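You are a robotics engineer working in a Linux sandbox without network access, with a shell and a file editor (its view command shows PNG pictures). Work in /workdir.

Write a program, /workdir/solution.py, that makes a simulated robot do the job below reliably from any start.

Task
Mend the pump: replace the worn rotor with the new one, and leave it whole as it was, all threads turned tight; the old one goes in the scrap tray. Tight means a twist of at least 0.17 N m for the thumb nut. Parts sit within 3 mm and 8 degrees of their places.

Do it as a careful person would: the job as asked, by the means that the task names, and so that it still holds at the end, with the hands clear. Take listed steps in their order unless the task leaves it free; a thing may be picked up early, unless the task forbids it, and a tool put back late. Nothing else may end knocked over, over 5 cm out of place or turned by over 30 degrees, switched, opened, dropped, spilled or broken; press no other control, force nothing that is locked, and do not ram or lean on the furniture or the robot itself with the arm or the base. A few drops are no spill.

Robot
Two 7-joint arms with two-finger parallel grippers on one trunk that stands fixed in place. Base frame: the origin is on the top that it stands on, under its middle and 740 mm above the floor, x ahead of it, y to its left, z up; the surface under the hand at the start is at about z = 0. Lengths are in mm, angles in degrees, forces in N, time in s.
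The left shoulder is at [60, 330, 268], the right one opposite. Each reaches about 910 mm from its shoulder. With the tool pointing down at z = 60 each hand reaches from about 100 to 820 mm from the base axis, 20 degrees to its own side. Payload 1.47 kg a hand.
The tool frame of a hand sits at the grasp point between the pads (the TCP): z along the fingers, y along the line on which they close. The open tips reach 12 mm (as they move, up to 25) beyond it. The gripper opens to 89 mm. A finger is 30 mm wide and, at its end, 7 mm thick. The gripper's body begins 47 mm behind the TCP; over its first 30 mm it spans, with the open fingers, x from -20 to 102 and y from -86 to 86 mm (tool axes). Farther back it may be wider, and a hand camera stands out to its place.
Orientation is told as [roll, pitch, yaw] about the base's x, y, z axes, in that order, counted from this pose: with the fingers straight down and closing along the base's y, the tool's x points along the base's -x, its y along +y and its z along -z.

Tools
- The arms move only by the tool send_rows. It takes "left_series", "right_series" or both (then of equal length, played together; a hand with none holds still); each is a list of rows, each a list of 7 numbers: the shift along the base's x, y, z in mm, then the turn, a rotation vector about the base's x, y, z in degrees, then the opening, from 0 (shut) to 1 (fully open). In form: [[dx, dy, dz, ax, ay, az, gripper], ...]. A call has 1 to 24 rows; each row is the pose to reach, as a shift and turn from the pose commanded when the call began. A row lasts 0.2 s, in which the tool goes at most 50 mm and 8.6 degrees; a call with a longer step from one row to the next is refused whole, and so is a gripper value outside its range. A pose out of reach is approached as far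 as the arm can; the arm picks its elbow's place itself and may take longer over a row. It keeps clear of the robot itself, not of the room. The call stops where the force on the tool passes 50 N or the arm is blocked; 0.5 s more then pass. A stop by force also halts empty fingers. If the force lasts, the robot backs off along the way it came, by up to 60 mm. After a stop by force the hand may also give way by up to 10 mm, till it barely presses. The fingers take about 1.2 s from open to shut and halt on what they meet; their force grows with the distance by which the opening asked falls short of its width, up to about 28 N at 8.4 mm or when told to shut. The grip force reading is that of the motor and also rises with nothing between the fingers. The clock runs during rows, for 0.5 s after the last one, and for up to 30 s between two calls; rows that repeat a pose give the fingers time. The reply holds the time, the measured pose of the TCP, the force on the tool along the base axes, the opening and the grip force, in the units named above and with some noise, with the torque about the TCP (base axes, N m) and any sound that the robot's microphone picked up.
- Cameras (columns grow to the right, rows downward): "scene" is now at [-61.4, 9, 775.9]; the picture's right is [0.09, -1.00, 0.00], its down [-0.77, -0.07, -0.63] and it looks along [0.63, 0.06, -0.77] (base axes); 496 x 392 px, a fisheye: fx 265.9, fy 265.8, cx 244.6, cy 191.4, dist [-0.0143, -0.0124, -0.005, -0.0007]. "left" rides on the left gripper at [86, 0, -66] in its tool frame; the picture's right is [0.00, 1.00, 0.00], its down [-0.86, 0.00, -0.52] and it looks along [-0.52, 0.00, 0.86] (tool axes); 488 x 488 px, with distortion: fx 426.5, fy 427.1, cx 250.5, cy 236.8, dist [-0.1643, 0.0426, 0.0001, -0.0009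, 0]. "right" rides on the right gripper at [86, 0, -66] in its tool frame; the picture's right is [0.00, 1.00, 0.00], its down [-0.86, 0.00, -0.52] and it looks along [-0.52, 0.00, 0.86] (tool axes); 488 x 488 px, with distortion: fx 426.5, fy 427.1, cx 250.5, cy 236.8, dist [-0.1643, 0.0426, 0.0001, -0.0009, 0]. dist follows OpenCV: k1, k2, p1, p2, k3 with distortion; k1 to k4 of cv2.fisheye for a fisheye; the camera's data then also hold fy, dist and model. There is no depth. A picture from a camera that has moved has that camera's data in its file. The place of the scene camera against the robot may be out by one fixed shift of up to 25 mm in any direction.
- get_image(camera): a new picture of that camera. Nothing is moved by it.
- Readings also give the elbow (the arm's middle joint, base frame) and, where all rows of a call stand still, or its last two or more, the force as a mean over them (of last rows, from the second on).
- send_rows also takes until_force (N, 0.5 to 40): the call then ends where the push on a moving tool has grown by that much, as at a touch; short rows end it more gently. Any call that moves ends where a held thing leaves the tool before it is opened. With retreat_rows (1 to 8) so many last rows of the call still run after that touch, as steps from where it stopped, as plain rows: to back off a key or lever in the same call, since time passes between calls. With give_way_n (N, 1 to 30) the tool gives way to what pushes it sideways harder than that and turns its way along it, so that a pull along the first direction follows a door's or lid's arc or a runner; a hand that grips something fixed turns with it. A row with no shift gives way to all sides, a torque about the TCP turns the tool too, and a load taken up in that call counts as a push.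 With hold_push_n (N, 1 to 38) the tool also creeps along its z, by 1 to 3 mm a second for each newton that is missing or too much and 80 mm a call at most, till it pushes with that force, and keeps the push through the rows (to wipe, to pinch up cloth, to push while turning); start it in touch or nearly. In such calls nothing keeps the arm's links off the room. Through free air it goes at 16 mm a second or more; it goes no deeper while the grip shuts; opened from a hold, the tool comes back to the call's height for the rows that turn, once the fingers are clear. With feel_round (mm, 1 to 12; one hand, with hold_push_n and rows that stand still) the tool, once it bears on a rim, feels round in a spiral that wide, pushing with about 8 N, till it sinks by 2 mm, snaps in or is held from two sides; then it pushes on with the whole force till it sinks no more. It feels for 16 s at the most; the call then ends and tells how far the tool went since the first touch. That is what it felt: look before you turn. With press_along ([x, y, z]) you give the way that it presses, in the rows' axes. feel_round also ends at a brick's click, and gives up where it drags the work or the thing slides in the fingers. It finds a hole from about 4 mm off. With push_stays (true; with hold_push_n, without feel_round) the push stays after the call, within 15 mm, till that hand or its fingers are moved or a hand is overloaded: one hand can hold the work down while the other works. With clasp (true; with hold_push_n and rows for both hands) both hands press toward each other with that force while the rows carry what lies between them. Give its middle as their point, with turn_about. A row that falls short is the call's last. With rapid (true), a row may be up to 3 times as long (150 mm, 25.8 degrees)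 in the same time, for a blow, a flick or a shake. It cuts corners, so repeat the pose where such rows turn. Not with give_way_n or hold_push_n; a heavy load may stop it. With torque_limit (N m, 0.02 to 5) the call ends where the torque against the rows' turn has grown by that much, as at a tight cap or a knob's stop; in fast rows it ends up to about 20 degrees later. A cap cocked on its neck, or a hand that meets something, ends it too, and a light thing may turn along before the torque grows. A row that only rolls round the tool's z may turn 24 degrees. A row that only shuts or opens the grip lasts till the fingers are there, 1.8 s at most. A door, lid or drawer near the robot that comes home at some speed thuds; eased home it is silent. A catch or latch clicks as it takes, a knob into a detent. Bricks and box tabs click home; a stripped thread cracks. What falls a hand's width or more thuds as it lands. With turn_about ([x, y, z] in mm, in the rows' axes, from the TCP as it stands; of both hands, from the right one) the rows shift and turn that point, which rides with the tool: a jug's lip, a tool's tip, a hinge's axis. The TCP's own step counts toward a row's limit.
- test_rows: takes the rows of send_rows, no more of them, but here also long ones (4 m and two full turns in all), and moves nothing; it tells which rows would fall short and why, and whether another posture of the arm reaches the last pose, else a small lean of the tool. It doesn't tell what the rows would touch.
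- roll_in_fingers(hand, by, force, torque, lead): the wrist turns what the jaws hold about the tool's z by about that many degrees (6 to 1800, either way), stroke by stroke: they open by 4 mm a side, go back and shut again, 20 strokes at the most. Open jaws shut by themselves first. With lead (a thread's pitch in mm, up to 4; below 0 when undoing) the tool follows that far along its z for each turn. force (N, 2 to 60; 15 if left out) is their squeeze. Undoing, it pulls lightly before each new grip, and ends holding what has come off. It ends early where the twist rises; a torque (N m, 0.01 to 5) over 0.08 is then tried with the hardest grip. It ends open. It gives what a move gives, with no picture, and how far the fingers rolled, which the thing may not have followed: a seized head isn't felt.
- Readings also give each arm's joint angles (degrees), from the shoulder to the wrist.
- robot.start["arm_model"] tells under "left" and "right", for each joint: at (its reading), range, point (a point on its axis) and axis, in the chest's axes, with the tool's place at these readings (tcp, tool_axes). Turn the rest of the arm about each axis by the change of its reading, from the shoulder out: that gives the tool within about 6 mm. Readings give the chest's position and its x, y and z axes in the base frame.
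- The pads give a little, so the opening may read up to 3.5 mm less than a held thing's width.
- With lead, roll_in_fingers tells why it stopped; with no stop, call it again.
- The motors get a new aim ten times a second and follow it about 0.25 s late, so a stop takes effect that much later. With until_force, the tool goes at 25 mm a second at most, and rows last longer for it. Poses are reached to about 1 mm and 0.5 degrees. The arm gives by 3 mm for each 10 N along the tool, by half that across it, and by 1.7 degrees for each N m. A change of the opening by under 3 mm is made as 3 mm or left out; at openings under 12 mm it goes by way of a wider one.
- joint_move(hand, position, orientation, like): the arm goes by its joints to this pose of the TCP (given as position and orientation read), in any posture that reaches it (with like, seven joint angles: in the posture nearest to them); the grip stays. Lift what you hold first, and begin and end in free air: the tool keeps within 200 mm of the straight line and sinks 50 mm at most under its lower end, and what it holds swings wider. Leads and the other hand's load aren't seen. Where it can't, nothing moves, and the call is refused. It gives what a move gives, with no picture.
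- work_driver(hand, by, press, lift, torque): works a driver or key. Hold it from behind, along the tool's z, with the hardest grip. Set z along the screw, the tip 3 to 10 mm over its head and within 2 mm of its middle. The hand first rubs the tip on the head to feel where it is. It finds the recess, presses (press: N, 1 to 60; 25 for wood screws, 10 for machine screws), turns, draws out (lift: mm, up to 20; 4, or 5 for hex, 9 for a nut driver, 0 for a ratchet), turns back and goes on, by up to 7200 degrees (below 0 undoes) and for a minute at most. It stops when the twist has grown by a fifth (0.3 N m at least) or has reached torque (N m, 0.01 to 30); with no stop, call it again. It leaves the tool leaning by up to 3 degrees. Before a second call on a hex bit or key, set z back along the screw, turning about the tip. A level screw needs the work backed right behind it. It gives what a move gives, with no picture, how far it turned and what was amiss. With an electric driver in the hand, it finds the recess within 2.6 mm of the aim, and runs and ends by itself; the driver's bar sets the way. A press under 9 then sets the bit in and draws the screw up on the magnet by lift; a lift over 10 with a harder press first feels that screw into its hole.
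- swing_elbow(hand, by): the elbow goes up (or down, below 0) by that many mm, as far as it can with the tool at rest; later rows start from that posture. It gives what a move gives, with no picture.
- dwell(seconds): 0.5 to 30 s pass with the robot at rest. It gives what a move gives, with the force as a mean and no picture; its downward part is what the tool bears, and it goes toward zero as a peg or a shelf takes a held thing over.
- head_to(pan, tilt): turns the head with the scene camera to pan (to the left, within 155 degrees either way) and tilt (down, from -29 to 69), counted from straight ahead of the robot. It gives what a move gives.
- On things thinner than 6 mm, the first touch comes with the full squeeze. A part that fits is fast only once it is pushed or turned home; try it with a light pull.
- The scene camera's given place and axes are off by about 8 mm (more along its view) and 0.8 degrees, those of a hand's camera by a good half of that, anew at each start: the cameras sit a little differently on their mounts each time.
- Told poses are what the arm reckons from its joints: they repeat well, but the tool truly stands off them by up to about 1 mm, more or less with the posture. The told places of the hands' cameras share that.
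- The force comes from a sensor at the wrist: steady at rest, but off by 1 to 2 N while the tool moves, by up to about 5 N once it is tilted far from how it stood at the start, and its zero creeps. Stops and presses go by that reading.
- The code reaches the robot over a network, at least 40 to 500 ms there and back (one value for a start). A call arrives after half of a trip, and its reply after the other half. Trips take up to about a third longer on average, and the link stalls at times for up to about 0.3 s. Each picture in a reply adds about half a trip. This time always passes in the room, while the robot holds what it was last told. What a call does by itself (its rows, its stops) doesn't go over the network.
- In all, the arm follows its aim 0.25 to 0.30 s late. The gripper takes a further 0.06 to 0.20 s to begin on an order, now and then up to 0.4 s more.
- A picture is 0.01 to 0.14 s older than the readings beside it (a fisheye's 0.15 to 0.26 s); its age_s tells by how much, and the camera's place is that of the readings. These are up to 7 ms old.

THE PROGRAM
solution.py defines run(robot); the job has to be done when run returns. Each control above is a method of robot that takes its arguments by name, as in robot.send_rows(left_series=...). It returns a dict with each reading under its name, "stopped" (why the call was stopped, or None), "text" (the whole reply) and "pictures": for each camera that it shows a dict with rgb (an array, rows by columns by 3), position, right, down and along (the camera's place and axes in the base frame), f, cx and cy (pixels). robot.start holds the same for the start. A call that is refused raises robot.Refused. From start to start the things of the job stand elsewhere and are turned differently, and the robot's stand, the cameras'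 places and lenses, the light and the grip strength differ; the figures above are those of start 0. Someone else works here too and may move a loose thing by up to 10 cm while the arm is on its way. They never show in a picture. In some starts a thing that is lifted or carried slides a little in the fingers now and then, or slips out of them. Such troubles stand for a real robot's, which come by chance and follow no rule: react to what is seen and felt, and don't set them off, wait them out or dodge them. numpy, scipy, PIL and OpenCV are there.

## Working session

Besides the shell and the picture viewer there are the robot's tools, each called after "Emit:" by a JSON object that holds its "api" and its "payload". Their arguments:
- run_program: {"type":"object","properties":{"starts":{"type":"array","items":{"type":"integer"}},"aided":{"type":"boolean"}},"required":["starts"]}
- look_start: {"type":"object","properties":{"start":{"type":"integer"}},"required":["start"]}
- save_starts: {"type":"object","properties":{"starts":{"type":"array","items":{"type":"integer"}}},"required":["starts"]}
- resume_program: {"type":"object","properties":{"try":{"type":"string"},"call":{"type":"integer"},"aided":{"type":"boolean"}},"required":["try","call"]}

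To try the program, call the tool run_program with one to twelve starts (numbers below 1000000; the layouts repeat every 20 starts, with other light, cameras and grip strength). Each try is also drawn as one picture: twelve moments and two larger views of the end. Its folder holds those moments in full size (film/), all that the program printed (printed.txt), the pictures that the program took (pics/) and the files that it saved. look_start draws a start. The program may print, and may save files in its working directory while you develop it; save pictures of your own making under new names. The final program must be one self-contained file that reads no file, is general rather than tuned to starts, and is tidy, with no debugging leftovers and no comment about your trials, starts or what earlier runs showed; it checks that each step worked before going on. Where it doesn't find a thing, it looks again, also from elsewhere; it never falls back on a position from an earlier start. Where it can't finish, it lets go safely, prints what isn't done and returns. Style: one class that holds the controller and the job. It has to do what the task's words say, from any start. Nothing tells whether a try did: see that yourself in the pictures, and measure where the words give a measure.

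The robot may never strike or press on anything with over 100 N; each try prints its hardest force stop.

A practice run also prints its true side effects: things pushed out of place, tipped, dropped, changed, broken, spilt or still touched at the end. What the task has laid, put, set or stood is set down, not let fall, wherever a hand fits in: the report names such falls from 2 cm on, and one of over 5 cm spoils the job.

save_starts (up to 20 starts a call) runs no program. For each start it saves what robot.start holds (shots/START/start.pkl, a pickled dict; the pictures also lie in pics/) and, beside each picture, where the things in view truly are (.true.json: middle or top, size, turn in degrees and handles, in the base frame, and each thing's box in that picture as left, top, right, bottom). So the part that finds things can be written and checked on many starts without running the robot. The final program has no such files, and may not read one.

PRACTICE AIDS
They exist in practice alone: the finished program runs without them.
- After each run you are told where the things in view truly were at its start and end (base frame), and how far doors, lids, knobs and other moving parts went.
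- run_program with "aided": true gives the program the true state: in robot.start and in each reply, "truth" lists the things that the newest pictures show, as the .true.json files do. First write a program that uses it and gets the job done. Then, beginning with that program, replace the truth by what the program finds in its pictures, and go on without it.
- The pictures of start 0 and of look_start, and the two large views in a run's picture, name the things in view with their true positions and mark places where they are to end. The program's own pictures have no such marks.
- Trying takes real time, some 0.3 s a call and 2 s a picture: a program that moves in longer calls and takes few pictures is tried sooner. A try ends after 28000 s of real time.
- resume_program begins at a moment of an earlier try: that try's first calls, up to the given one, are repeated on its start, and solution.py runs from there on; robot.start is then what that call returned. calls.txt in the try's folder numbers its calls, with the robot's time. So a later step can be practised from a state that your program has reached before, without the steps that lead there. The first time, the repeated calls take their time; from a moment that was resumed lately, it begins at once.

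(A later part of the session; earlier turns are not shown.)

```bash
cd /workdir; sed -n 620,900p dev/core.py
```

```text
                 for place in self.patches(view, part['kind'], near - radius, near + radius)]
        found = [pose for pose, quality in found if quality > 0.45]
        return min(found, key=lambda pose: norm(pose[:2, 3] - near), default=None)

    def likely_places(self, name):
        """Where to look for a part: where it was, then where the scene camera suggests."""
        if name in self.where:
            yield self.where[name][:2, 3]
        for pan in (0, 15):
            self.call('head_to', pan=pan, tilt=62)
            yield from self.patches(self.survey(), PARTS[name]['kind'], *BENCH, count=4)

    def locate(self, name):
        """Finds a loose part and ends right over it, with a hand that also reaches the pump."""
        part = PARTS[name]
        for xy in self.likely_places(name):
            square, close = self.yaw_of(self.where.get(name, np.eye(4))), True
            for _ in range(4):
                self.use(self.hand_for(xy, self.pump['right'][:2, 3]))
                yaw, _ = self.stance(xy, part['grip'], self.obstacles(name), square, part['period'])
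                self.travel(xy, yaw, part['grip'] + 60 if close else 240, OPEN if close else 1.0)
                pose = self.sight(name, xy, 170)
                if pose is None:
                    if not close:
                        break
                    close = False
                    continue
                if name == 'cover' and abs(self.wrap(self.yaw_of(pose) - square)) > 90:
                    pose = pose @ self.pose(yaw=180)
                self.where[name] = pose
                if close and norm(pose[:2, 3] - xy) < 10:
                    return pose
                xy, square, close = pose[:2, 3], self.yaw_of(pose), True
        raise RuntimeError(f'the {name} is not to be found')

    # ---------------------------------------------------------------- handling

    def check_hold(self):
        if self.held and abs(self.reading('width') - PARTS[self.held]['width']) > 5:
            name, self.held = self.held, None
            self.where[name] = self.pose(*self.aim[self.hand][:2])
            raise RuntimeError(f'the {name} is not in the fingers')

    def grasp(self, name, pose):
        """Comes down on a part that stands at this pose and takes it."""
        part, xy = PARTS[name], pose[:2, 3]
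        z = pose[2, 3] + part['grip']
        yaw, _ = self.stance(xy, z, self.obstacles(name), self.yaw_of(pose), part['period'])
        self.travel(xy, yaw, z + 35, OPEN)
        if not self.move(z=z, step=5, until_force=6):
            raise RuntimeError(f'the fingers met something on the way to the {name}')
        self.close_on(name, pose)

    def close_on(self, name, pose):
        self.move(grip=0)
        self.held, self.hold = name, inv(self.measured(self.hand)) @ pose
        self.hold[1, 3] = 0
        self.check_hold()

    def release(self):
        name, self.held = self.held, None
        pose = self.measured(self.hand) @ self.hold
        self.where[name] = self.pose(*pose[:3, 3], self.yaw_of(pose))
        self.move(grip=OPEN)

    def lift(self, by):
        """Draws the held part straight up and off whatever it sits on."""
        if not self.move(z=self.aim[self.hand][2] + by, step=5, until_force=15):
            raise RuntimeError(f'the {self.held} does not come free')

    def foot(self):
        return (self.measured(self.hand) @ self.hold)[2, 3]

    def set_down(self, xy, yaw, floor=0):
        """Stands the held part on a level surface, by touch."""
        z = floor - self.hold[2, 3]
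        self.travel(xy, yaw, z + 42)
        touched = not self.move(z=z - 10, step=3, until_force=3)
        if not touched or self.foot() > floor + 14:
            raise RuntimeError(f'the {self.held} did not come to stand where it should')
        self.release()
        self.go(z=z + 60)

    def in_hand(self, view, spread):
        """How the held part lies in the fingers, going by a view, and how well that fits."""
        pads = self.pose(z=-17)
        seen = view['eye'] @ view['hand'] @ pads
        values, quality = self.fit([view], self.shape(PARTS[self.held]['kind']),
                                   lambda v: [seen @ self.pose(*v) @ inv(pads) @ self.hold], spread,
                                   reaches=(14, 8, 5, 3, 3, 2))
        return pads @ self.pose(*values) @ inv(pads) @ self.hold, quality

    def pick(self, name):
        self.grasp(name, self.locate(name))
        view = self.take(self.hand)
        self.hold, _ = self.in_hand(view, (2, 0.5, 0.01, 3, 0.01))
        self.in_hand(view, (2, 0.5, 3, 3, 5))

    def over(self, goal, yaw):
        """Place and yaw (next to the given one) of the hand that puts the held part on a goal."""
        yaw = self.wrap(self.yaw_of(goal) - self.yaw_of(self.hold), yaw, PARTS[self.held]['period'] or 1)
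        return goal[:3, 3] - self.pose(yaw=yaw)[:3, :3] @ self.hold[:3, 3], yaw

    def insert(self, z, above):
        """Lowers the held part on to its seat on the pump, whose height is z."""
        name, part = self.held, PARTS[self.held]
        goal = self.pump[self.hand] @ self.seat_of(name)
        goal[2, 3] = z
        yaw, _ = self.stance(goal[:2, 3], z + part['grip'], self.obstacles(name),
                             self.yaw_of(goal) - self.yaw_of(self.hold), part['period'], strict=True)
        tcp, yaw = self.over(goal, yaw)
        self.travel(tcp[:2], yaw, tcp[2] + above)
        view = self.take(self.hand)
        self.in_hand(view, (2, 0.5, 3, 3, 5))
        self.in_hand(view, (2, 0.5, 0.01, 3, 0.01))
        for radius, angle in [(0, 0)] + [(1, a) for a in range(0, 360, 60)] + [(2, a) for a in range(30, 390, 60)]:
            xy = tcp[:2] + radius * self.pose(yaw=angle)[:2, 0]
            self.go(xy, min(self.aim[self.hand][2] + 3, tcp[2] + above), yaw)
            self.move(z=tcp[2] - 6, step=3, until_force=6)
            if self.foot() < z + 2:
                return
        raise RuntimeError(f'the {name} does not go on to its seat')

    # ----------------------------------------------------------------- threads

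    def stroke_ends(self, xy):
        """The two yaws between which the wrist works a nut: clockwise end, other end."""
        middle = self.bearing(xy) + SIDE[self.hand] * 180
        return middle - STROKE / 2, middle + STROKE / 2

    def is_caught(self):
        """Whether the gripped nut resists a light pull."""
        z = self.aim[self.hand][2]
        caught = not self.move(z=z + 3.5, step=1.5, until_force=5)
        if caught:
            self.move(z=z)
        return caught

    def approach_nut(self, xy, yaw, z):
        self.travel(xy, self.stance(xy, z, self.obstacles())[0], grip=LOOSE)
        self.roll(yaw)
        self.take(self.hand)
        if not self.move(z=z, step=5, until_force=6):
            raise RuntimeError('the fingers met something on the way to the nut')

    def unscrew(self, name):
        seat = self.pump[self.hand] @ self.seat_of(name)
        xy, z = seat[:2, 3], NUT_Z + NUT['grip']
        first, last = self.stroke_ends(xy)
        self.approach_nut(xy, first, z)
        for stroke in range(16):
            z = min(z + THREAD_PITCH * STROKE / 360, THREAD_Z + NUT['grip'] + 0.5)
            self.roll(last, z=z, grip=0)
            if self.reading('width') < NUT['width'] - 5:
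                raise RuntimeError(f'the {name} is not in the fingers')
            if z > THREAD_Z + NUT['grip'] and not self.is_caught():
                self.held, self.hold = name, self.pose(z=-NUT['grip'])
                return
            self.roll(first, xy=xy, grip=LOOSE)
        raise RuntimeError(f'the {name} does not come off')

    def screw_on(self, name):
        """Runs a nut that sits on its stud down the thread, and tightens it."""
        xy = (self.pump[self.hand] @ self.seat_of(name))[:2, 3]
        z = THREAD_Z + NUT['grip']
        last, first = self.stroke_ends(xy)
        if norm(self.aim[self.hand][:3] - [*xy, z]) > 6:
            self.approach_nut(xy, first, z)
        for stroke in range(16):
            self.roll(first, xy=xy, z=z, grip=LOOSE)
            z = max(z - THREAD_PITCH * STROKE / 360, NUT_Z + NUT['grip'])
            ran = self.roll(last, z=z, grip=0, torque_limit=0.12)
            if self.reading('width') < NUT['width'] - 5:
                self.fitted.discard(name)
                raise RuntimeError(f'the {name} is not on its stud')
            if not ran and self.tighten(xy, first):
                return
        raise RuntimeError(f'the {name} does not come tight')

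    def tighten(self, xy, first):
        self.move(xy, grip=LOOSE)
        self.roll(first)
        self.move(grip=0)
        twists = []
        for turned in range(8, 65, 8):
            self.move(yaw=first - turned, turn=4)
            for seconds in (0.5, 2):
                self.call('dwell', seconds=seconds)
            twists.append(self.reading('moment')[2])
        self.move(grip=LOOSE)
        return np.mean(sorted(twists)[-4:]) > 0.2

    # --------------------------------------------------------------------- job

    def take_off(self, name):
        """Takes a nut or the cover off the pump and stands it on the bench."""
        if name in self.fitted:
            self.use(self.hand_for(self.pump['right'][:2, 3]))
            if name == 'cover':
                self.grasp(name, self.pump[self.hand] @ self.seat_of(name))
            else:
                self.unscrew(name)
            self.fitted.discard(name)
            self.lift(26)
        else:
            self.pick(name)
        self.set_down(*self.free_spot(name))

    def scrap(self, name):
        tray = self.locate('tray')
        if name in self.fitted:
            self.grasp(name, self.pump[self.hand] @ self.seat_of(name))
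            self.fitted.discard(name)
            self.lift(36)
        else:
            self.pick(name)
        xy = tray[:2, 3]
        yaw, _ = self.stance(xy, TRAY_FLOOR + ROTOR['grip'], self.obstacles(name, 'tray'))
        self.travel(xy, yaw)
        tray = self.sight('tray', xy, 170)
        if tray is None:
            raise RuntimeError('the tray is no longer there')
        self.where['tray'] = tray
        self.set_down(tray[:2, 3], yaw, TRAY_FLOOR)

    def put_on(self, name):
        if name not in self.fitted:
            self.pick(name)
            if PARTS[name] is NUT:
                self.insert(THREAD_Z, 16)
            else:
                self.insert(self.seat_of(name)[2, 3], 28)
            self.release()
            self.fitted.add(name)
        if PARTS[name] is NUT:
            self.screw_on(name)
        self.go(z=CRUISE)

    def free_hand(self):
        """After a mishap: stands what is held on the bench and lifts the hand clear."""
        if self.held:
            self.set_down(*self.free_spot(self.held))
        if self.hand:
            self.move(grip=max(OPEN, self.grip[self.hand]))
            self.move(z=max(CRUISE, self.aim[self.hand][2]))

    def run(self):
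        steps = [('find the pump and the parts', self.prepare),
                 ('take the right nut off', self.take_off, 'right nut'),
                 ('take the left nut off', self.take_off, 'left nut'),
                 ('take the cover off', self.take_off, 'cover'),
                 ('put the worn rotor in the tray', self.scrap, 'worn rotor'),
                 ('put the new rotor in', self.put_on, 'new rotor'),
                 ('put the cover on', self.put_on, 'cover'),
                 ('screw the right nut on', self.put_on, 'right nut'),
                 ('screw the left nut on', self.put_on, 'left nut')]
        failures = 0
        while steps and failures < 4:
            text, step, *arguments = steps[0]
            try:
                if failures:
                    self.free_hand()
                step(*arguments)
                steps, failures = steps[1:], 0
            except (RuntimeError, self.robot.Refused) as trouble:
                print(f'Could not {text}: {trouble}.')
                failures += 1
            except TimeoutError:
                break
        self.free_hand()
        if self.hand:
            self.park(self.hand)
        print('Not done: ' + ', '.join(step[0] for step in steps) if steps else 'The pump is mended.')


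def run(robot):
    PumpRepair(robot).run()
```

```bash
cd /workdir/runs; grep -n ">> put_on\|!!" 012_start20/log.txt | head -30; n=$(grep -n ">> put_on new rotor" 012_start20/log.txt | head -1 | cut -d: -f1); sed -n "$n,$((n+60))p" 012_start20/log.txt | cut -c1-260
```

```text
146: 118  301.3 >> put_on new rotor
175: 135  329.1 >> put_on new rotor
214: 157  370.7 >> put_on new rotor
254: 180  416.0 >> put_on new rotor
 118  301.3 >> put_on new rotor
 118  301.3 >> pick new rotor
 118  301.3 >> locate new rotor
 118  301.3 >> park left
 119  302.6 send_rows l  p [289.8 250.4 200.1] o [-0.4 -0.3 29.7] F [0.6 -0.3 0.0] M [0.03 0.08 0.01] w 44.9 g 0.0 j [-10 -53 25 159 21 72 -151] 
 120  306.0 send_rows l  p [260.2 500.6 319.5] o [-0.3 0.0 30.1] F [0.2 0.1 0.2] M [-0.01 0.04 0.01] w 88.4 g 0.1 j [6 -52 -29 136 -22 91 -164] 
 121  307.8 joint_move l  p [260.0 500.3 319.6] o [0.1 0.1 85.4] F [0.6 -0.2 0.2] M [0.03 0.08 -0.01] w 88.4 g 0.1 j [-29 -43 -7 138 -5 86 -129] 
 122  311.5 send_rows r  p [302.7 -201.9 150.2] o [-0.3 -0.1 -0.1] F [0.3 -0.5 1.0] M [0.08 0.04 0.02] w 44.5 g 0.1 j [15 -35 14 161 9 54 -160] 
 123  312.6 send_rows r  p [302.6 -202.7 104.9] o [-0.3 0.0 -0.1] F [0.0 -0.4 0.8] M [0.05 -0.01 0.01] w 44.5 g 0.1 j [15 -28 14 165 10 43 -159] 
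 124  312.6 PIC 15 right new rotor [305 -200 0] y78 t0; pump cover [154 150 0] y-90 t0; thumb nut [191 41 0] y83 t0; thumb nut [191 -54 0] y157 t0; worn rotor [290 250 4] y-61 t0; scrap tray [290 250 0] y-90 t0
 124  312.6    match rotor [304.0 -200.2 0.0 -11.8 0.0 0.0] q 0.94
 124  312.6 >> grasp new rotor [304.0 -200.2 0.0 -11.8 0.0 0.0]
 125  314.3 send_rows r  p [304.9 -200.2 80.1] o [0.1 0.0 -11.6] F [0.0 0.0 0.6] M [0.00 -0.01 0.02] w 44.5 g 0.0 j [12 -23 19 166 13 36 -149] 
 126  316.5 send_rows r {'until_force': 6} p [304.9 -199.6 45.0] o [0.1 0.0 -11.5] F [0.3 0.0 0.6] M [-0.02 0.05 0.02] w 44.5 g 0.0 j [11 -15 20 168 11 26 -148] 
 127  318.4 send_rows r  p [304.7 -199.6 45.0] o [0.2 0.0 -11.5] F [0.3 0.1 0.6] M [-0.03 0.03 0.02] w 17.9 g 28.3 j [11 -15 20 168 11 26 -148] 
 128  318.4 PIC 16 right new rotor [305 -199 0] y78 t0; pump cover [154 150 0] y-90 t0; thumb nut [191 41 0] y83 t0; thumb nut [191 -54 0] y157 t0; worn rotor [290 250 4] y-61 t0; scrap tray [290 250 0] y-90 t0
 128  318.4 HOLD new rotor [-0.1 0.0 -45.2 -0.3 -0.0 -0.2] -> [-0.2 -0.0 -45.2 -0.0 -0.0 -0.2] q 0.90 world [303.8 -199.4 -0.2 -11.6 -0.0 -0.1]
 128  318.4 HOLD new rotor [-0.2 -0.0 -45.2 -0.0 -0.0 -0.2] -> [-0.1 -0.0 -45.0 -0.0 -1.0 -0.2] q 0.90 world [303.9 -199.4 0.1 -11.6 -1.0 -0.1]
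 128  318.4 >> insert 56.0 28
 129  320.2 send_rows r  p [304.3 -201.0 149.9] o [0.2 0.0 -11.5] F [0.3 -0.4 0.3] M [0.05 0.03 0.00] w 17.9 g 28.0 j [12 -35 16 161 12 54 -150] 
 130  322.4 send_rows r  p [310.1 -0.2 149.9] o [0.1 0.0 0.0] F [0.3 -0.6 0.5] M [0.07 0.05 0.00] w 17.9 g 28.1 j [19 -6 34 136 4 49 -130] 
 131  323.4 send_rows r  p [310.8 -0.1 129.3] o [0.1 0.0 -0.1] F [0.0 -0.3 0.4] M [0.03 0.00 0.01] w 17.9 g 28.0 j [19 -3 34 137 2 45 -129] 
 132  323.4 PIC 17 right new rotor [310 0 84] y90 t0; pump cover [154 150 0] y-90 t0; thumb nut [191 41 0] y83 t0; thumb nut [191 -54 0] y157 t0; worn rotor [290 250 4] y-61 t0; scrap tray [290 250 0] y-90 t0
 132  323.4 HOLD new rotor [-0.2 -0.0 -45.2 -0.0 -0.0 -0.2] -> [-0.0 -0.0 -45.0 -0.2 -1.0 -0.2] q 0.94 world [309.9 -0.1 84.2 -0.3 -1.0 -0.2]
 132  323.4 HOLD new rotor [-0.2 -0.0 -45.2 -0.0 -0.0 -0.2] -> [-0.2 -0.0 -45.2 -0.1 -0.0 -0.2] q 0.94 world [309.7 -0.1 84.0 -0.3 0.0 -0.2]
 133  326.0 send_rows r {'until_force': 6} p [311.4 0.2 116.2] o [0.1 0.0 0.4] F [-0.2 -1.1 4.8] M [0.02 0.02 0.01] w 0.0 g 22.2 j [19 -1 34 138 1 43 -128] stopped in row 8 (right hand): TOUCH
 133  326.0 >> free_hand
 134  328.2 send_rows r  p [311.2 0.1 116.2] o [0.0 0.0 0.4] F [0.3 -0.1 0.3] M [-0.01 0.05 0.01] w 43.9 g 0.1 j [19 -1 34 138 1 43 -128] 
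 135  329.1 send_rows r  p [310.3 -0.5 149.1] o [0.1 -0.1 0.4] F [0.1 -0.5 0.4] M [0.08 0.02 0.02] w 43.9 g 0.1 j [19 -5 33 136 4 49 -131] 
 135  329.1 >> put_on new rotor
 135  329.1 >> pick new rotor
 135  329.1 >> locate new rotor
 136  330.3 send_rows r  p [310.3 -0.9 103.5] o [0.0 0.1 0.4] F [0.3 -0.5 0.6] M [0.05 0.04 0.02] w 43.9 g 0.1 j [19 1 34 139 -1 41 -127] 
 137  330.3 PIC 18 right new rotor [310 0 56] y90 t0; pump cover [154 150 0] y-90 t0; thumb nut [191 41 0] y83 t0; thumb nut [191 -54 0] y157 t0; worn rotor [290 250 4] y-61 t0; scrap tray [290 250 0] y-90 t0
 137  330.3    match rotor [363.6 11.6 0.0 11.4 0.0 0.0] q 0.17
 137  330.3    match rotor [403.8 5.2 0.0 36.2 0.0 0.0] q 0.17
 137  330.3    match rotor [337.7 -16.7 0.0 21.9 0.0 0.0] q 0.18
 138  333.6 send_rows r  p [310.4 0.8 240.2] o [0.1 -0.1 -0.1] F [-0.1 -0.3 0.6] M [0.04 -0.01 0.01] w 88.8 g 0.0 j [20 -13 31 127 7 64 -133] 
 139  333.6 PIC 19 right new rotor [310 0 56] y90 t0; pump cover [154 150 0] y-90 t0; thumb nut [191 41 0] y83 t0; thumb nut [191 -54 0] y157 t0; worn rotor [290 250 4] y-61 t0; scrap tray [290 250 0] y-90 t0
 139  333.6    match rotor [325.5 4.1 0.0 18.0 0.0 0.0] q 0.35
 140  335.4 head_to r {'pan': 0, 'tilt': 62} p [310.4 0.8 240.0] o [0.0 0.0 -0.1] F [-0.1 -0.3 0.5] M [0.03 -0.01 0.01] w 88.8 g 0.1 j [20 -13 31 126 7 65 -133] 
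 140  335.4 >> survey
 140  335.4 >> park right
 141  339.9 send_rows r  p [261.0 -499.6 321.3] o [0.0 0.0 0.0] F [0.1 -0.3 0.4] M [0.02 0.01 0.01] w 88.8 g 0.0 j [46 -76 -39 132 -41 114 -164] 
 142  342.4 joint_move r  p [260.6 -499.5 320.6] o [-0.3 -0.1 -85.4] F [0.2 -0.3 0.5] M [0.03 0.03 0.01] w 88.8 g 0.1 j [-29 -43 -7 137 -5 86 -129] 
 143  342.4 PIC 20 scene new rotor [310 0 56] y90 t0; pump cover [154 150 0] y-90 t0; thumb nut [191 41 0] y83 t0; thumb nut [191 -54 0] y157 t0; worn rotor [290 250 4] y-61 t0; scrap tray [290 250 0] y-90 t0
 144  348.3 send_rows r  p [333.0 -3.8 150.5] o [0.0 0.1 0.1] F [0.4 -0.3 0.7] M [0.04 0.06 0.01] w 44.5 g 0.1 j [7 -3 43 133 3 49 -132] 
 145  349.4 send_rows r  p [333.3 -4.1 105.2] o [-0.1 0.2 0.1] F [-0.1 -0.2 0.6] M [0.02 -0.02 0.02] w 44.5 g 0.0 j [7 4 43 136 -4 42 -127] 
 146  349.4 PIC 21 right new rotor [310 0 56] y90 t0; pump cover [154 150 0] y-90 t0; thumb nut [191 41 0] y83 t0; thumb nut [191 -54 0] y157 t0; worn rotor [290 250 4] y-61 t0; scrap tray [290 250 0] y-90 t0
 146  349.4    match rotor [352.2 14.0 0.0 20.6 0.0 0.0] q 0.19
 147  352.5 send_rows r  p [333.1 -3.0 240.0] o [0.3 -0.3 0.2] F [-0.2 -0.6 0.1] M [0.08 -0.01 0.02] w 88.8 g 0.0 j [8 -12 40 125 8 64 -137] 
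 148  352.5 PIC 22 right new rotor [310 0 56] y90 t0; pump cover [154 150 0] y-90 t0; thumb nut [191 41 0] y83 t0; thumb nut [191 -54 0] y157 t0; worn rotor [290 250 4] y-61 t0; scrap tray [290 250 0] y-90 t0
 148  352.5    match rotor [320.2 4.8 0.0 17.9 0.0 0.0] q 0.36
 149  354.4 head_to r {'pan': 15, 'tilt': 62} p [333.6 -3.4 240.1] o [0.1 -0.2 0.1] F [0.2 -0.1 0.6] M [0.02 0.04 0.01] w 88.8 g 0.2 j [8 -12 40 124 8 65 -137] 
 149  354.4 >> survey
 149  354.4 >> park right
 150  358.9 send_rows r  p [260.6 -498.7 320.2] o [0.0 0.1 -0.1] F [-0.1 -0.4 0.4] M [0.03 -0.02 0.01] w 88.8 g 0.0 j [43 -74 -39 133 -40 111 -166] 
 151  361.3 joint_move r  p [260.2 -500.1 320.6] o [0.0 0.2 -85.5] F [-0.1 -0.3 0.3] M [0.03 -0.01 0.01] w 88.8 g 0.0 j [-29 -43 -8 138 -5 86 -129] 
 152  361.3 PIC 23 scene new rotor [310 0 56] y90 t0; pump cover [154 150 0] y-90 t0; thumb nut [191 41 0] y83 t0; thumb nut [191 -54 0] y157 t0; worn rotor [290 250 4] y-61 t0; scrap tray [290 250 0] y-90 t0
 153  366.2 send_rows r  p [335.9 -8.6 150.6] o [0.0 0.2 0.1] F [0.2 0.3 0.1] M [-0.01 0.01 0.04] w 43.9 g 0.0 j [7 -4 42 134 4 49 -133] 
 154  367.4 send_rows r  p [336.3 -8.9 106.0] o [0.2 0.0 0.0] F [0.1 -0.2 0.3] M [0.02 0.01 0.02] w 43.9 g 0.1 j [7 3 42 137 -3 41 -129] 
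```

```bash
cd /workdir/runs; n=$(grep -n ">> put_on new rotor" 012_start22/log.txt | head -1 | cut -d: -f1); sed -n "$n,$((n+125))p" 012_start22/log.txt | sed -e 's/ j \[[^]]*\]//; s/; thumb nut[^;]*//g; s/; worn rotor[^;]*//; s/; scrap tray[^;]*//' | cut -c1-200
```

```text
 120  306.0 >> put_on new rotor
 120  306.0 >> pick new rotor
 120  306.0 >> locate new rotor
 120  306.0 >> park left
 121  307.3 send_rows l  p [290.9 199.6 199.7] o [0.2 0.0 30.1] F [0.0 0.3 0.1] M [-0.04 0.00 -0.01] w 44.9 g 0.0 
 122  311.1 send_rows l  p [260.6 500.8 319.8] o [0.1 0.1 30.1] F [-0.3 -0.1 0.0] M [0.01 -0.04 -0.01] w 88.8 g 0.1 
 123  312.7 joint_move l  p [259.5 499.3 319.8] o [0.2 -0.2 85.6] F [-0.1 0.0 0.2] M [-0.01 -0.01 0.00] w 88.8 g 0.0 
 124  316.8 send_rows r  p [245.0 -223.0 150.1] o [0.1 -0.2 -0.1] F [0.0 0.3 0.2] M [-0.01 0.01 -0.01] w 43.9 g 0.1 
 125  318.0 send_rows r  p [245.5 -222.8 105.5] o [-0.1 -0.2 0.0] F [-0.1 0.3 0.5] M [-0.01 0.00 0.00] w 43.9 g 0.0 
 126  318.0 PIC 16 right new rotor [251 -218 0] y-53 t0; pump cover [132 114 0] y93 t0
 126  318.0    match rotor [250.3 -218.3 0.0 36.4 0.0 0.0] q 0.92
 126  318.0 >> grasp new rotor [250.3 -218.3 0.0 36.4 0.0 0.0]
 127  319.7 send_rows r  p [246.4 -223.1 149.7] o [0.1 -0.1 0.0] F [0.1 0.4 -0.1] M [-0.03 0.01 0.00] w 43.9 g 0.2 
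 128  321.8 send_rows r  p [250.5 -218.5 149.3] o [0.1 0.1 -53.6] F [-0.1 0.3 0.1] M [-0.02 -0.02 0.00] w 43.9 g 0.0 
 129  322.9 send_rows r  p [250.7 -218.8 79.2] o [-0.1 0.2 -53.5] F [-0.3 0.8 -0.1] M [-0.11 -0.03 0.01] w 43.9 g 0.0 
 130  325.1 send_rows r {'until_force': 6} p [251.2 -218.7 44.1] o [0.0 0.2 -53.5] F [0.0 0.4 0.2] M [-0.03 0.01 0.00] w 43.9 g 0.0 
 131  326.6 send_rows r  p [251.2 -218.7 44.2] o [0.1 0.1 -53.5] F [0.0 0.4 0.2] M [-0.03 0.00 0.00] w 18.2 g 28.0 
 132  326.6 PIC 17 right new rotor [251 -218 0] y-53 t0; pump cover [132 114 0] y93 t0
 132  326.6 HOLD new rotor [-0.5 0.0 -44.4 89.9 0.1 -0.1] -> [-0.7 -0.0 -44.4 90.6 0.1 -0.1] q 0.89 world [250.2 -218.1 -0.2 37.1 0.0 0.0]
 132  326.6 HOLD new rotor [-0.7 -0.0 -44.4 90.6 0.1 -0.1] -> [-0.7 -0.0 -44.0 90.5 0.1 -1.4] q 0.93 world [250.2 -218.1 0.3 36.9 0.1 -1.3]
 132  326.6 >> insert 56.0 28
 133  328.4 send_rows r  p [250.2 -218.2 149.9] o [0.1 0.2 -53.5] F [-0.2 0.0 0.1] M [0.02 -0.04 -0.01] w 18.2 g 27.8 
 134  330.6 send_rows r  p [311.0 -50.3 150.2] o [0.2 0.1 -1.0] F [0.4 -0.4 -0.5] M [0.06 0.02 -0.01] w 18.2 g 27.9 
 135  331.5 send_rows r  p [310.2 -49.6 128.4] o [0.1 -0.2 -1.0] F [-0.2 -0.1 -0.1] M [0.04 -0.01 0.00] w 18.2 g 28.0 
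 136  331.5 PIC 18 right new rotor [310 -50 85] y5 t0; pump cover [132 114 0] y93 t0
 136  331.5 HOLD new rotor [-0.7 -0.0 -44.4 90.6 0.1 -0.1] -> [-0.7 -0.0 -43.6 96.3 0.1 -1.2] q 0.95 world [308.9 -49.8 85.0 95.2 0.1 -1.4]
 136  331.5 HOLD new rotor [-0.7 -0.0 -44.4 90.6 0.1 -0.1] -> [-0.5 -0.0 -44.4 96.4 0.1 -0.1] q 0.90 world [309.1 -49.8 84.1 95.3 0.1 -0.4]
 137  334.6 send_rows r {'until_force': 6} p [310.9 -50.2 107.3] o [0.1 0.3 -0.5] F [-0.7 0.0 0.6] M [0.00 0.03 -0.01] w 18.2 g 28.2 stopped in row 10 (right hand): TOUCH
 138  335.5 send_rows r  p [312.8 -50.3 110.7] o [0.1 0.3 -0.5] F [-0.4 0.2 0.0] M [-0.01 -0.05 -0.01] w 18.2 g 28.3 
 139  336.8 send_rows r {'until_force': 6} p [312.0 -49.7 108.6] o [0.1 0.3 -0.5] F [-0.5 0.3 0.6] M [-0.05 0.02 -0.01] w 18.2 g 27.8 stopped in row 3 (right hand): TOUCH
 140  337.8 send_rows r  p [312.1 -49.8 111.6] o [0.1 0.3 -0.5] F [0.1 -0.1 -0.6] M [0.04 0.02 -0.01] w 18.2 g 27.6 
 141  339.1 send_rows r {'until_force': 6} p [311.6 -49.7 108.1] o [0.1 0.3 -0.5] F [-0.4 0.1 0.3] M [-0.04 0.04 -0.01] w 18.2 g 27.6 stopped in row 3 (right hand): TOUCH
 142  340.0 send_rows r  p [311.7 -49.6 111.0] o [0.1 0.3 -0.5] F [-0.3 0.0 0.0] M [0.03 -0.04 -0.01] w 18.2 g 27.7 
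 143  341.4 send_rows r {'until_force': 6} p [311.3 -49.8 108.1] o [0.1 0.3 -0.5] F [-0.7 -0.7 1.0] M [0.01 -0.03 -0.01] w 18.2 g 27.7 stopped in row 4 (right hand): TOUCH
 144  342.4 send_rows r  p [310.6 -50.6 110.8] o [0.1 0.3 -0.5] F [-0.2 0.4 -0.1] M [-0.05 -0.02 -0.01] w 18.2 g 28.1 
 145  344.3 send_rows r {'until_force': 6} p [310.8 -50.2 99.9] o [0.1 0.2 -0.5] F [-0.2 -0.1 0.5] M [0.02 -0.03 -0.01] w 18.2 g 28.1 stopped in row 6 (right hand): TOUCH
 146  345.6 send_rows r  p [310.8 -50.2 99.8] o [0.1 0.3 -0.5] F [-0.1 0.2 0.3] M [-0.01 -0.01 -0.01] w 44.9 g 0.1 
 147  346.7 send_rows r  p [310.6 -50.6 149.8] o [0.2 0.2 -0.5] F [0.3 0.7 0.4] M [-0.09 0.05 0.00] w 44.9 g 0.1 
 147  346.7 >> put_on cover
 147  346.7 >> pick cover
 147  346.7 >> locate cover
 148  352.1 send_rows r  p [133.3 114.5 149.5] o [-0.1 0.3 -180.0] F [-0.2 0.2 -0.2] M [-0.01 -0.03 0.00] w 44.9 g 0.0 
 149  353.2 send_rows r  p [133.6 114.3 92.9] o [0.0 0.2 -179.8] F [0.1 0.0 0.5] M [0.03 0.01 -0.02] w 44.9 g 0.1 
 150  353.2 PIC 19 right new rotor [310 -50 56] y6 t0; pump cover [132 114 0] y93 t0
 150  353.2    match cover [132.2 113.9 0.0 3.2 0.0 0.0] q 0.95
 150  353.2 >> grasp cover [132.2 113.9 0.0 -176.8 0.0 0.0]
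 151  354.9 send_rows r  p [132.7 113.9 67.9] o [0.4 0.2 -176.5] F [-0.4 0.6 0.1] M [-0.07 -0.05 -0.01] w 44.9 g 0.0 
 152  357.1 send_rows r {'until_force': 6} p [132.8 114.1 32.9] o [0.3 0.2 -176.5] F [-0.4 0.2 0.1] M [-0.01 -0.05 -0.01] w 44.9 g 0.0 
 153  358.6 send_rows r  p [132.6 113.9 32.9] o [0.3 0.2 -176.5] F [-0.1 0.3 -0.3] M [-0.04 -0.01 -0.01] w 28.1 g 27.8 
 154  358.6 PIC 20 right new rotor [310 -50 56] y6 t0; pump cover [132 114 0] y93 t0
 154  358.6 HOLD cover [-0.4 0.0 -32.9 -0.3 -0.2 -0.3] -> [-0.4 0.1 -32.9 -0.3 -0.2 -0.3] q 0.75 world [132.7 113.5 0.0 -176.9 0.1 0.0]
 154  358.6 HOLD cover [-0.4 0.1 -32.9 -0.3 -0.2 -0.3] -> [-0.1 0.0 -33.2 -0.3 -0.6 -0.3] q 0.76 world [132.4 113.5 -0.3 -176.8 -0.3 0.0]
 154  358.6 >> insert 74.0 28
 155  360.5 send_rows r  p [132.4 114.1 149.6] o [-0.1 -0.3 -177.0] F [-0.1 0.2 -0.7] M [-0.01 -0.01 -0.01] w 28.1 g 28.0 
 156  365.8 send_rows r  p [310.1 -49.8 150.4] o [-0.1 -0.1 -0.1] F [-0.2 0.2 -0.7] M [-0.02 -0.02 -0.01] w 28.1 g 27.9 
 157  366.7 send_rows r  p [309.7 -49.7 135.1] o [-0.1 -0.1 -0.3] F [-0.1 0.3 -0.4] M [-0.02 0.00 0.00] w 28.1 g 27.2 
 158  366.7 PIC 21 right new rotor [310 -50 56] y6 t0; pump cover [310 -50 100] y-94 t0
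 158  366.7 HOLD cover [-0.4 0.1 -32.9 -0.3 -0.2 -0.3] -> [-0.7 0.3 -35.2 -4.3 0.1 -0.3] q 0.49 world [308.7 -49.9 99.9 -4.6 -0.1 -0.4]
 158  366.7 HOLD cover [-0.4 0.1 -32.9 -0.3 -0.2 -0.3] -> [-1.5 1.6 -32.9 -4.2 -0.2 -0.3] q 0.42 world [307.9 -48.6 102.2 -4.5 -0.4 -0.4]
 159  369.0 send_rows r {'until_force': 6} p [311.8 -49.9 124.9] o [-0.1 -0.1 0.2] F [-0.2 0.4 -0.8] M [-0.03 -0.02 -0.01] w 28.1 g 27.6 stopped in row 6 (right hand): TOUCH
 160  369.9 send_rows r  p [312.7 -50.3 127.8] o [-0.1 -0.2 0.3] F [0.0 0.5 -0.5] M [-0.06 0.01 0.00] w 28.1 g 27.9 
 161  371.3 send_rows r {'until_force': 6} p [312.1 -50.3 124.2] o [0.0 -0.1 0.3] F [-0.5 0.4 0.3] M [-0.03 -0.03 0.00] w 28.1 g 28.2 stopped in row 4 (right hand): TOUCH
 162  372.3 send_rows r  p [311.3 -49.1 127.0] o [-0.1 -0.2 0.3] F [0.1 0.2 -0.8] M [-0.01 0.03 -0.01] w 28.1 g 27.7 
 163  373.7 send_rows r {'until_force': 6} p [312.4 -49.3 124.4] o [-0.2 -0.2 0.3] F [0.5 0.3 0.0] M [-0.09 0.00 0.03] w 28.1 g 28.0 stopped in row 3 (right hand): TOUCH
 164  374.6 send_rows r  p [310.9 -49.5 127.5] o [-0.1 -0.1 0.3] F [-0.1 0.3 -0.7] M [-0.03 0.00 -0.01] w 28.1 g 28.0 
 165  376.1 send_rows r {'until_force': 6} p [311.4 -48.9 124.7] o [-0.3 -0.2 0.3] F [0.3 0.3 -0.2] M [-0.01 0.01 0.01] w 28.1 g 27.7 stopped in row 4 (right hand): TOUCH
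 166  377.0 send_rows r  p [310.2 -49.9 127.4] o [-0.3 -0.2 0.2] F [-0.2 0.1 -0.9] M [0.00 0.01 -0.01] w 28.1 g 28.0 
 167  378.4 send_rows r {'until_force': 6} p [310.6 -50.1 124.8] o [-0.2 -0.3 0.2] F [-0.1 0.3 0.3] M [0.00 -0.02 -0.02] w 28.1 g 28.1 stopped in row 3 (right hand): TOUCH
 168  379.4 send_rows r  p [310.2 -51.3 127.8] o [-0.2 -0.3 0.2] F [0.1 0.3 -0.8] M [-0.04 0.02 0.00] w 28.1 g 27.4 
 169  380.8 send_rows r {'until_force': 6} p [311.2 -50.7 124.8] o [-0.3 -0.3 0.2] F [0.2 -0.3 0.5] M [-0.02 0.01 0.00] w 28.1 g 27.6 stopped in row 4 (right hand): TOUCH
 170  381.7 send_rows r  p [312.0 -51.6 127.6] o [-0.2 -0.3 0.2] F [-0.1 0.2 -0.4] M [-0.02 -0.02 -0.01] w 28.1 g 27.3 
 171  383.2 send_rows r {'until_force': 6} p [312.1 -50.7 124.4] o [-0.2 -0.3 0.2] F [0.2 -0.2 0.6] M [0.07 0.03 -0.01] w 28.1 g 28.2 stopped in row 3 (right hand): TOUCH
 172  384.1 send_rows r  p [313.5 -49.7 127.3] o [-0.2 -0.3 0.2] F [0.1 0.3 -0.8] M [-0.02 0.03 -0.02] w 28.1 g 27.7 
 173  385.5 send_rows r {'until_force': 6} p [312.9 -49.8 124.2] o [-0.2 -0.3 0.2] F [-0.1 0.0 0.5] M [0.00 0.00 -0.02] w 28.1 g 27.9 stopped in row 3 (right hand): TOUCH
 174  386.4 send_rows r  p [310.5 -48.5 126.9] o [-0.2 -0.3 0.3] F [-0.1 0.2 -0.8] M [-0.01 -0.01 -0.02] w 28.1 g 28.0 
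 175  387.9 send_rows r {'until_force': 6} p [311.3 -48.4 124.6] o [-0.4 -0.3 0.2] F [-0.4 0.0 0.5] M [-0.09 -0.03 -0.01] w 28.1 g 28.2 stopped in row 3 (right hand): TOUCH
 176  388.8 send_rows r  p [309.3 -49.1 127.2] o [-0.2 -0.3 0.2] F [0.3 0.1 -0.5] M [0.01 0.05 -0.01] w 28.1 g 28.0 
 177  390.2 send_rows r {'until_force': 6} p [309.2 -48.9 124.6] o [-0.3 -0.3 0.3] F [0.0 0.1 0.4] M [-0.08 0.04 0.01] w 28.1 g 27.6 stopped in row 4 (right hand): TOUCH
 178  391.1 send_rows r  p [309.2 -51.4 127.6] o [-0.2 -0.3 0.2] F [0.0 0.6 -1.0] M [-0.07 0.01 -0.01] w 28.1 g 28.2 
 179  392.5 send_rows r {'until_force': 6} p [309.2 -50.8 124.5] o [-0.3 -0.2 0.2] F [-0.4 -0.1 0.9] M [-0.05 0.02 0.00] w 28.1 g 27.6 stopped in row 3 (right hand): TOUCH
 180  393.4 send_rows r  p [311.4 -52.3 127.7] o [-0.2 -0.3 0.2] F [0.1 0.4 -0.6] M [-0.03 0.02 -0.02] w 28.1 g 28.1 
 181  394.9 send_rows r {'until_force': 6} p [311.6 -51.8 124.4] o [-0.3 -0.4 0.3] F [0.8 0.3 0.5] M [-0.08 -0.05 0.04] w 28.1 g 28.2 stopped in row 4 (right hand): TOUCH
 182  395.8 send_rows r  p [312.8 -51.7 127.5] o [-0.2 -0.3 0.2] F [0.2 0.3 -0.9] M [-0.01 0.03 -0.01] w 28.1 g 27.4 
 183  397.2 send_rows r {'until_force': 6} p [312.9 -50.8 123.9] o [-0.2 -0.3 0.3] F [-0.3 -0.2 0.7] M [0.04 0.01 -0.01] w 28.1 g 27.8 stopped in row 4 (right hand): TOUCH
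 183  397.2 >> free_hand
 183  397.2 >> set_down [ 298 -246] -179.97031895473015
 184  398.2 send_rows r  p [312.2 -52.1 150.1] o [0.0 -0.1 0.3] F [0.0 0.4 -0.6] M [-0.05 0.00 -0.01] w 28.1 g 27.6 
 185  403.5 send_rows r  p [298.7 -245.6 149.8] o [0.1 0.0 -179.5] F [0.2 0.4 -0.3] M [-0.04 0.04 -0.01] w 27.7 g 27.8 
 186  404.8 send_rows r  p [298.8 -245.7 75.0] o [0.1 -0.1 -179.6] F [-0.2 0.5 -0.7] M [-0.05 -0.02 0.00] w 27.7 g 27.7 
 187  408.7 send_rows r {'until_force': 3} p [298.7 -246.5 35.1] o [0.1 -0.1 -179.6] F [0.1 0.4 -0.7] M [-0.05 0.03 -0.01] w 27.7 g 28.2 stopped in row 16 (right hand): TOUCH
 188  410.0 send_rows r  p [298.9 -246.4 35.2] o [0.1 -0.1 -179.6] F [0.2 0.2 -0.2] M [-0.03 0.04 0.00] w 44.9 g 0.0 
 189  411.1 send_rows r  p [299.1 -246.1 93.5] o [0.0 0.1 -179.6] F [-0.1 0.2 -0.2] M [0.00 -0.01 0.00] w 44.9 g 0.0 
 190  412.2 send_rows r  p [299.1 -246.1 150.6] o [0.0 0.1 -179.6] F [-0.2 0.4 0.1] M [-0.04 -0.02 0.00] w 44.9 g 0.1 
 190  412.2 >> put_on cover
 190  412.2 >> pick cover
 190  412.2 >> locate cover
 191  413.4 send_rows r  p [299.5 -246.8 93.1] o [0.0 -0.2 -179.6] F [-0.6 0.1 -0.1] M [-0.01 -0.07 -0.01] w 44.9 g 0.0 
 192  413.4 PIC 22 right new rotor [310 -50 56] y6 t0; pump cover [299 -246 0] y81 t0
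 192  413.4    match cover [298.5 -246.4 0.0 -9.2 0.0 0.0] q 0.89
 192  413.4    match cover [279.6 -146.7 0.0 82.6 0.0 0.0] q 0.05
 192  413.4 >> grasp cover [298.5 -246.4 0.0 170.8 0.0 0.0]
 193  415.7 send_rows r  p [299.6 -246.7 150.2] o [0.0 0.1 -179.6] F [0.0 0.2 0.3] M [-0.02 0.00 -0.01] w 44.9 g 0.1 
 194  420.8 send_rows r  p [299.6 -246.3 149.4] o [0.0 0.1 -9.1] F [-0.2 0.6 0.1] M [-0.07 -0.01 -0.01] w 44.9 g 0.1 
 195  422.1 send_rows r  p [299.4 -246.4 68.0] o [-0.1 0.3 -9.2] F [-0.1 0.1 -0.2] M [-0.01 0.00 0.01] w 44.9 g 0.0 
 196  424.2 send_rows r {'until_force': 6} p [299.2 -246.3 32.4] o [-0.1 0.1 -9.2] F [-0.2 0.2 -0.2] M [-0.01 -0.03 0.00] w 44.9 g 0.1 
 197  425.8 send_rows r  p [299.1 -246.3 32.4] o [-0.1 0.1 -9.2] F [-0.2 0.4 0.0] M [0.00 -0.02 0.00] w 28.1 g 27.9 
 198  425.8 PIC 23 right new rotor [310 -50 56] y6 t0; pump cover [299 -246 0] y81 t0
 198  425.8 HOLD cover [-0.1 0.0 -32.9 180.0 0.1 -0.1] -> [-0.7 -0.1 -32.9 -179.9 0.1 -0.1] q 0.64 world [297.9 -246.5 -0.6 170.8 -0.0 0.0]
 198  425.8 HOLD cover [-0.7 -0.1 -32.9 -179.9 0.1 -0.1] -> [-0.7 -0.0 -32.6 -180.0 0.5 -0.1] q 0.67 world [297.8 -246.5 -0.3 170.8 0.4 0.0]
 198  425.8 >> insert 74.0 28
 199  427.8 send_rows r  p [299.3 -245.6 150.3] o [-0.1 0.2 -9.2] F [-0.2 0.1 -1.0] M [-0.01 -0.02 -0.01] w 28.1 g 27.9 
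 200  432.9 send_rows r  p [309.0 -50.1 149.8] o [0.0 0.2 -179.9] F [0.0 0.3 -0.9] M [-0.03 0.01 -0.01] w 28.1 g 27.4 
 201  433.8 send_rows r  p [309.4 -50.2 135.2] o [0.0 0.2 -179.9] F [-0.3 0.1 -0.4] M [0.01 -0.04 -0.01] w 28.1 g 27.9 
 202  433.8 PIC 24 right new rotor [310 -50 56] y6 t0; pump cover [309 -50 101] y-86 t0
 202  433.8 HOLD cover [-0.7 -0.1 -32.9 -179.9 0.1 -0.1] -> [-0.6 -0.1 -33.8 -176.4 0.4 -0.1] q 0.50 world [309.5 -50.2 101.4 3.7 0.2 -0.1]
 202  433.8 HOLD cover [-0.7 -0.1 -32.9 -179.9 0.1 -0.1] -> [-1.1 -0.7 -32.9 -176.3 0.1 -0.1] q 0.41 world [310.0 -49.6 102.4 3.7 -0.1 -0.1]
 203  436.2 send_rows r {'until_force': 6} p [309.6 -49.6 123.4] o [0.0 -0.3 179.6] F [-0.2 0.5 0.1] M [-0.04 0.05 -0.03] w 28.1 g 28.1 stopped in row 6 (right hand): TOUCH
 204  437.1 send_rows r  p [310.6 -50.4 126.7] o [0.0 -0.3 179.6] F [0.1 0.2 -0.7] M [-0.02 0.02 0.00] w 28.1 g 27.7 
 205  438.4 send_rows r {'until_force': 6} p [310.4 -50.2 123.4] o [0.1 -0.3 179.6] F [-0.3 0.4 0.3] M [-0.12 -0.03 -0.01] w 28.1 g 28.7 stopped in row 3 (right hand): TOUCH
 206  439.4 send_rows r  p [309.7 -48.9 126.1] o [0.0 -0.3 179.6] F [-0.1 0.1 -0.7] M [-0.01 -0.01 0.00] w 28.1 g 28.3 
 207  440.8 send_rows r {'until_force': 6} p [310.6 -49.3 123.1] o [0.0 -0.3 179.6] F [0.0 0.1 -0.3] M [-0.03 -0.03 -0.01] w 28.1 g 27.7 stopped in row 4 (right hand): TOUCH
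 208  441.7 send_rows r  p [309.1 -49.3 126.6] o [0.0 -0.3 179.6] F [0.0 0.8 -0.8] M [-0.11 0.01 0.00] w 28.1 g 28.2 
 209  443.1 send_rows r {'until_force': 6} p [309.7 -48.6 123.5] o [-0.1 -0.4 179.6] F [-0.2 0.4 0.7] M [-0.01 0.04 0.01] w 28.1 g 28.2 stopped in row 3 (right hand): TOUCH
 210  444.1 send_rows r  p [308.5 -50.3 126.6] o [0.0 -0.3 179.6] F [-0.1 0.5 -0.8] M [-0.06 0.00 -0.01] w 28.1 g 27.5 
 211  445.5 send_rows r {'until_force': 6} p [309.1 -49.3 123.2] o [-0.1 -0.3 179.6] F [-0.4 0.0 1.1] M [0.03 0.02 0.00] w 28.1 g 28.3 stopped in row 4 (right hand): TOUCH
 212  446.5 send_rows r  p [308.9 -50.9 126.4] o [0.0 -0.3 179.6] F [0.0 0.3 -0.6] M [-0.03 0.01 -0.01] w 28.1 g 28.3 
```

```bash
cd /workdir/runs; awk '$1>=227 && $1<=275' 012_start22/log.txt | sed -e 's/ j \[[^]]*\]//; s/; thumb nut[^;]*//g; s/; worn rotor[^;]*//; s/; scrap tray[^;]*//; s/ M \[[^]]*\]//' | cut -c1-220 | head -60
```

```text
 227  464.1 send_rows r {'until_force': 6} p [311.5 -51.3 122.8] o [0.0 -0.3 179.5] F [-0.3 0.5 0.2] w 28.1 g 28.4 stopped in row 3 (right hand): TOUCH
 227  464.1 >> free_hand
 227  464.1 >> set_down [ 298 -246] -180.33798986270418
 228  465.0 send_rows r  p [311.3 -51.5 150.0] o [-0.1 -0.3 179.5] F [0.4 0.1 -0.3] w 28.1 g 27.5 
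 229  466.9 send_rows r  p [297.7 -245.7 149.6] o [-0.2 -0.3 179.5] F [-0.3 0.8 -0.3] w 28.1 g 28.5 
 230  468.2 send_rows r  p [298.1 -245.9 75.1] o [0.0 -0.3 179.5] F [-0.2 0.4 -1.1] w 28.1 g 28.0 
 231  472.2 send_rows r {'until_force': 3} p [299.1 -245.5 33.1] o [-0.1 -0.2 179.5] F [0.3 0.2 0.1] w 28.1 g 28.1 stopped in row 16 (right hand): TOUCH
 232  473.6 send_rows r  p [298.3 -245.6 33.2] o [-0.1 -0.2 179.5] F [-0.2 -0.1 0.1] w 43.9 g 0.0 
 233  474.7 send_rows r  p [298.2 -246.3 92.9] o [-0.1 -0.1 179.6] F [-0.3 0.5 0.2] w 43.9 g 0.1 
 234  475.8 send_rows r  p [298.9 -245.9 150.1] o [-0.1 -0.1 179.6] F [-0.4 0.8 0.1] w 43.9 g 0.1 
 234  475.8 >> put_on cover
 234  475.8 >> pick cover
 234  475.8 >> locate cover
 235  477.0 send_rows r  p [299.5 -245.0 92.8] o [-0.1 -0.4 179.5] F [-0.4 0.4 0.0] w 43.9 g 0.1 
 236  477.0 PIC 25 right new rotor [310 -50 56] y5 t0; pump cover [298 -245 0] y-86 t0
 236  477.0    match cover [298.2 -245.4 0.0 3.4 0.0 0.0] q 0.88
 236  477.0    match cover [291.8 -146.9 0.0 3.9 0.0 0.0] q 0.18
 236  477.0 >> grasp cover [298.2 -245.4 0.0 3.4 0.0 0.0]
 237  479.1 send_rows r  p [298.9 -245.2 68.3] o [0.0 0.0 -176.6] F [-0.4 0.3 0.4] w 43.9 g 0.1 
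 238  481.2 send_rows r {'until_force': 6} p [298.7 -245.0 33.1] o [0.0 0.1 -176.6] F [-0.3 0.3 0.3] w 43.9 g 0.0 
 239  482.7 send_rows r  p [298.8 -245.0 33.2] o [0.0 0.1 -176.6] F [-0.3 0.2 1.1] w 28.1 g 28.2 
 240  482.7 PIC 26 right new rotor [310 -50 56] y5 t0; pump cover [298 -245 0] y-86 t0
 240  482.7 HOLD cover [0.5 0.0 -33.7 -180.0 0.1 0.0] -> [0.0 -0.0 -33.6 -180.0 0.1 0.0] q 0.64 world [298.2 -245.3 -0.6 3.4 -0.0 0.0]
 240  482.7 HOLD cover [0.0 -0.0 -33.6 -180.0 0.1 0.0] -> [-0.1 -0.0 -33.2 -180.0 0.4 0.0] q 0.70 world [298.3 -245.4 -0.1 3.3 0.3 0.0]
 240  482.7 >> insert 74.0 28
 241  484.7 send_rows r  p [298.6 -245.5 149.5] o [-0.1 0.1 -176.6] F [-0.2 0.3 -0.9] w 28.1 g 27.9 
 242  486.0 send_rows r  p [305.2 -131.8 149.8] o [0.2 0.0 -178.5] F [-0.1 0.6 -0.3] w 0.0 g 15.7 heard: thud | stopped in row 4 (right hand): the held thing left the tool; the commanded pose is now the measured one
 242  486.0   !! send_rows heard: thud | stopped in row 4 (right hand): the held thing left the tool; the commanded pose is now the measured one
 242  486.0 >> free_hand
 243  487.7 send_rows r  p [305.2 -131.3 149.8] o [0.2 0.1 -178.5] F [-0.3 0.3 0.0] w 44.9 g 0.1 
 244  488.6 send_rows r  p [305.2 -131.3 149.8] o [0.2 0.1 -178.5] F [-0.3 0.2 -0.3] w 44.9 g 0.1 
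 244  488.6 >> put_on cover
 244  488.6 >> pick cover
 244  488.6 >> locate cover
 245  494.0 send_rows r  p [305.5 -131.5 150.2] o [0.2 0.0 0.0] F [-0.1 0.4 -0.2] w 44.9 g 0.0 
 246  495.5 send_rows r  p [306.2 -127.4 103.1] o [1.2 -0.3 0.5] F [-2.0 -1.0 3.7] w 45.5 g 0.0 stopped in row 2 (right hand): the force on the tool passed its limit at 50 N (the readings are from after the stop); the co
 246  495.5   !! send_rows stopped in row 2 (right hand): the force on the tool passed its limit at 50 N (the readings are from after the stop); the commanded pose is now the measured one
 246  495.5 >> free_hand
 247  496.6 send_rows r  p [306.9 -127.7 150.0] o [-0.2 -0.2 0.4] F [-0.3 0.6 0.1] w 44.9 g 0.1 
 247  496.6 >> park right
 248  497.8 send_rows r  p [306.2 -126.8 200.0] o [-0.2 -0.1 0.4] F [0.1 0.1 0.0] w 44.9 g 0.1 
 249  502.1 send_rows r  p [260.7 -499.3 318.9] o [-0.1 -0.1 0.5] F [-0.2 0.1 -0.2] w 88.8 g 0.0 
 250  504.5 joint_move r  p [259.6 -500.0 320.0] o [0.1 0.2 -85.4] F [-0.2 0.3 0.1] w 88.8 g 0.0 
 250  504.5 END wall 434
```

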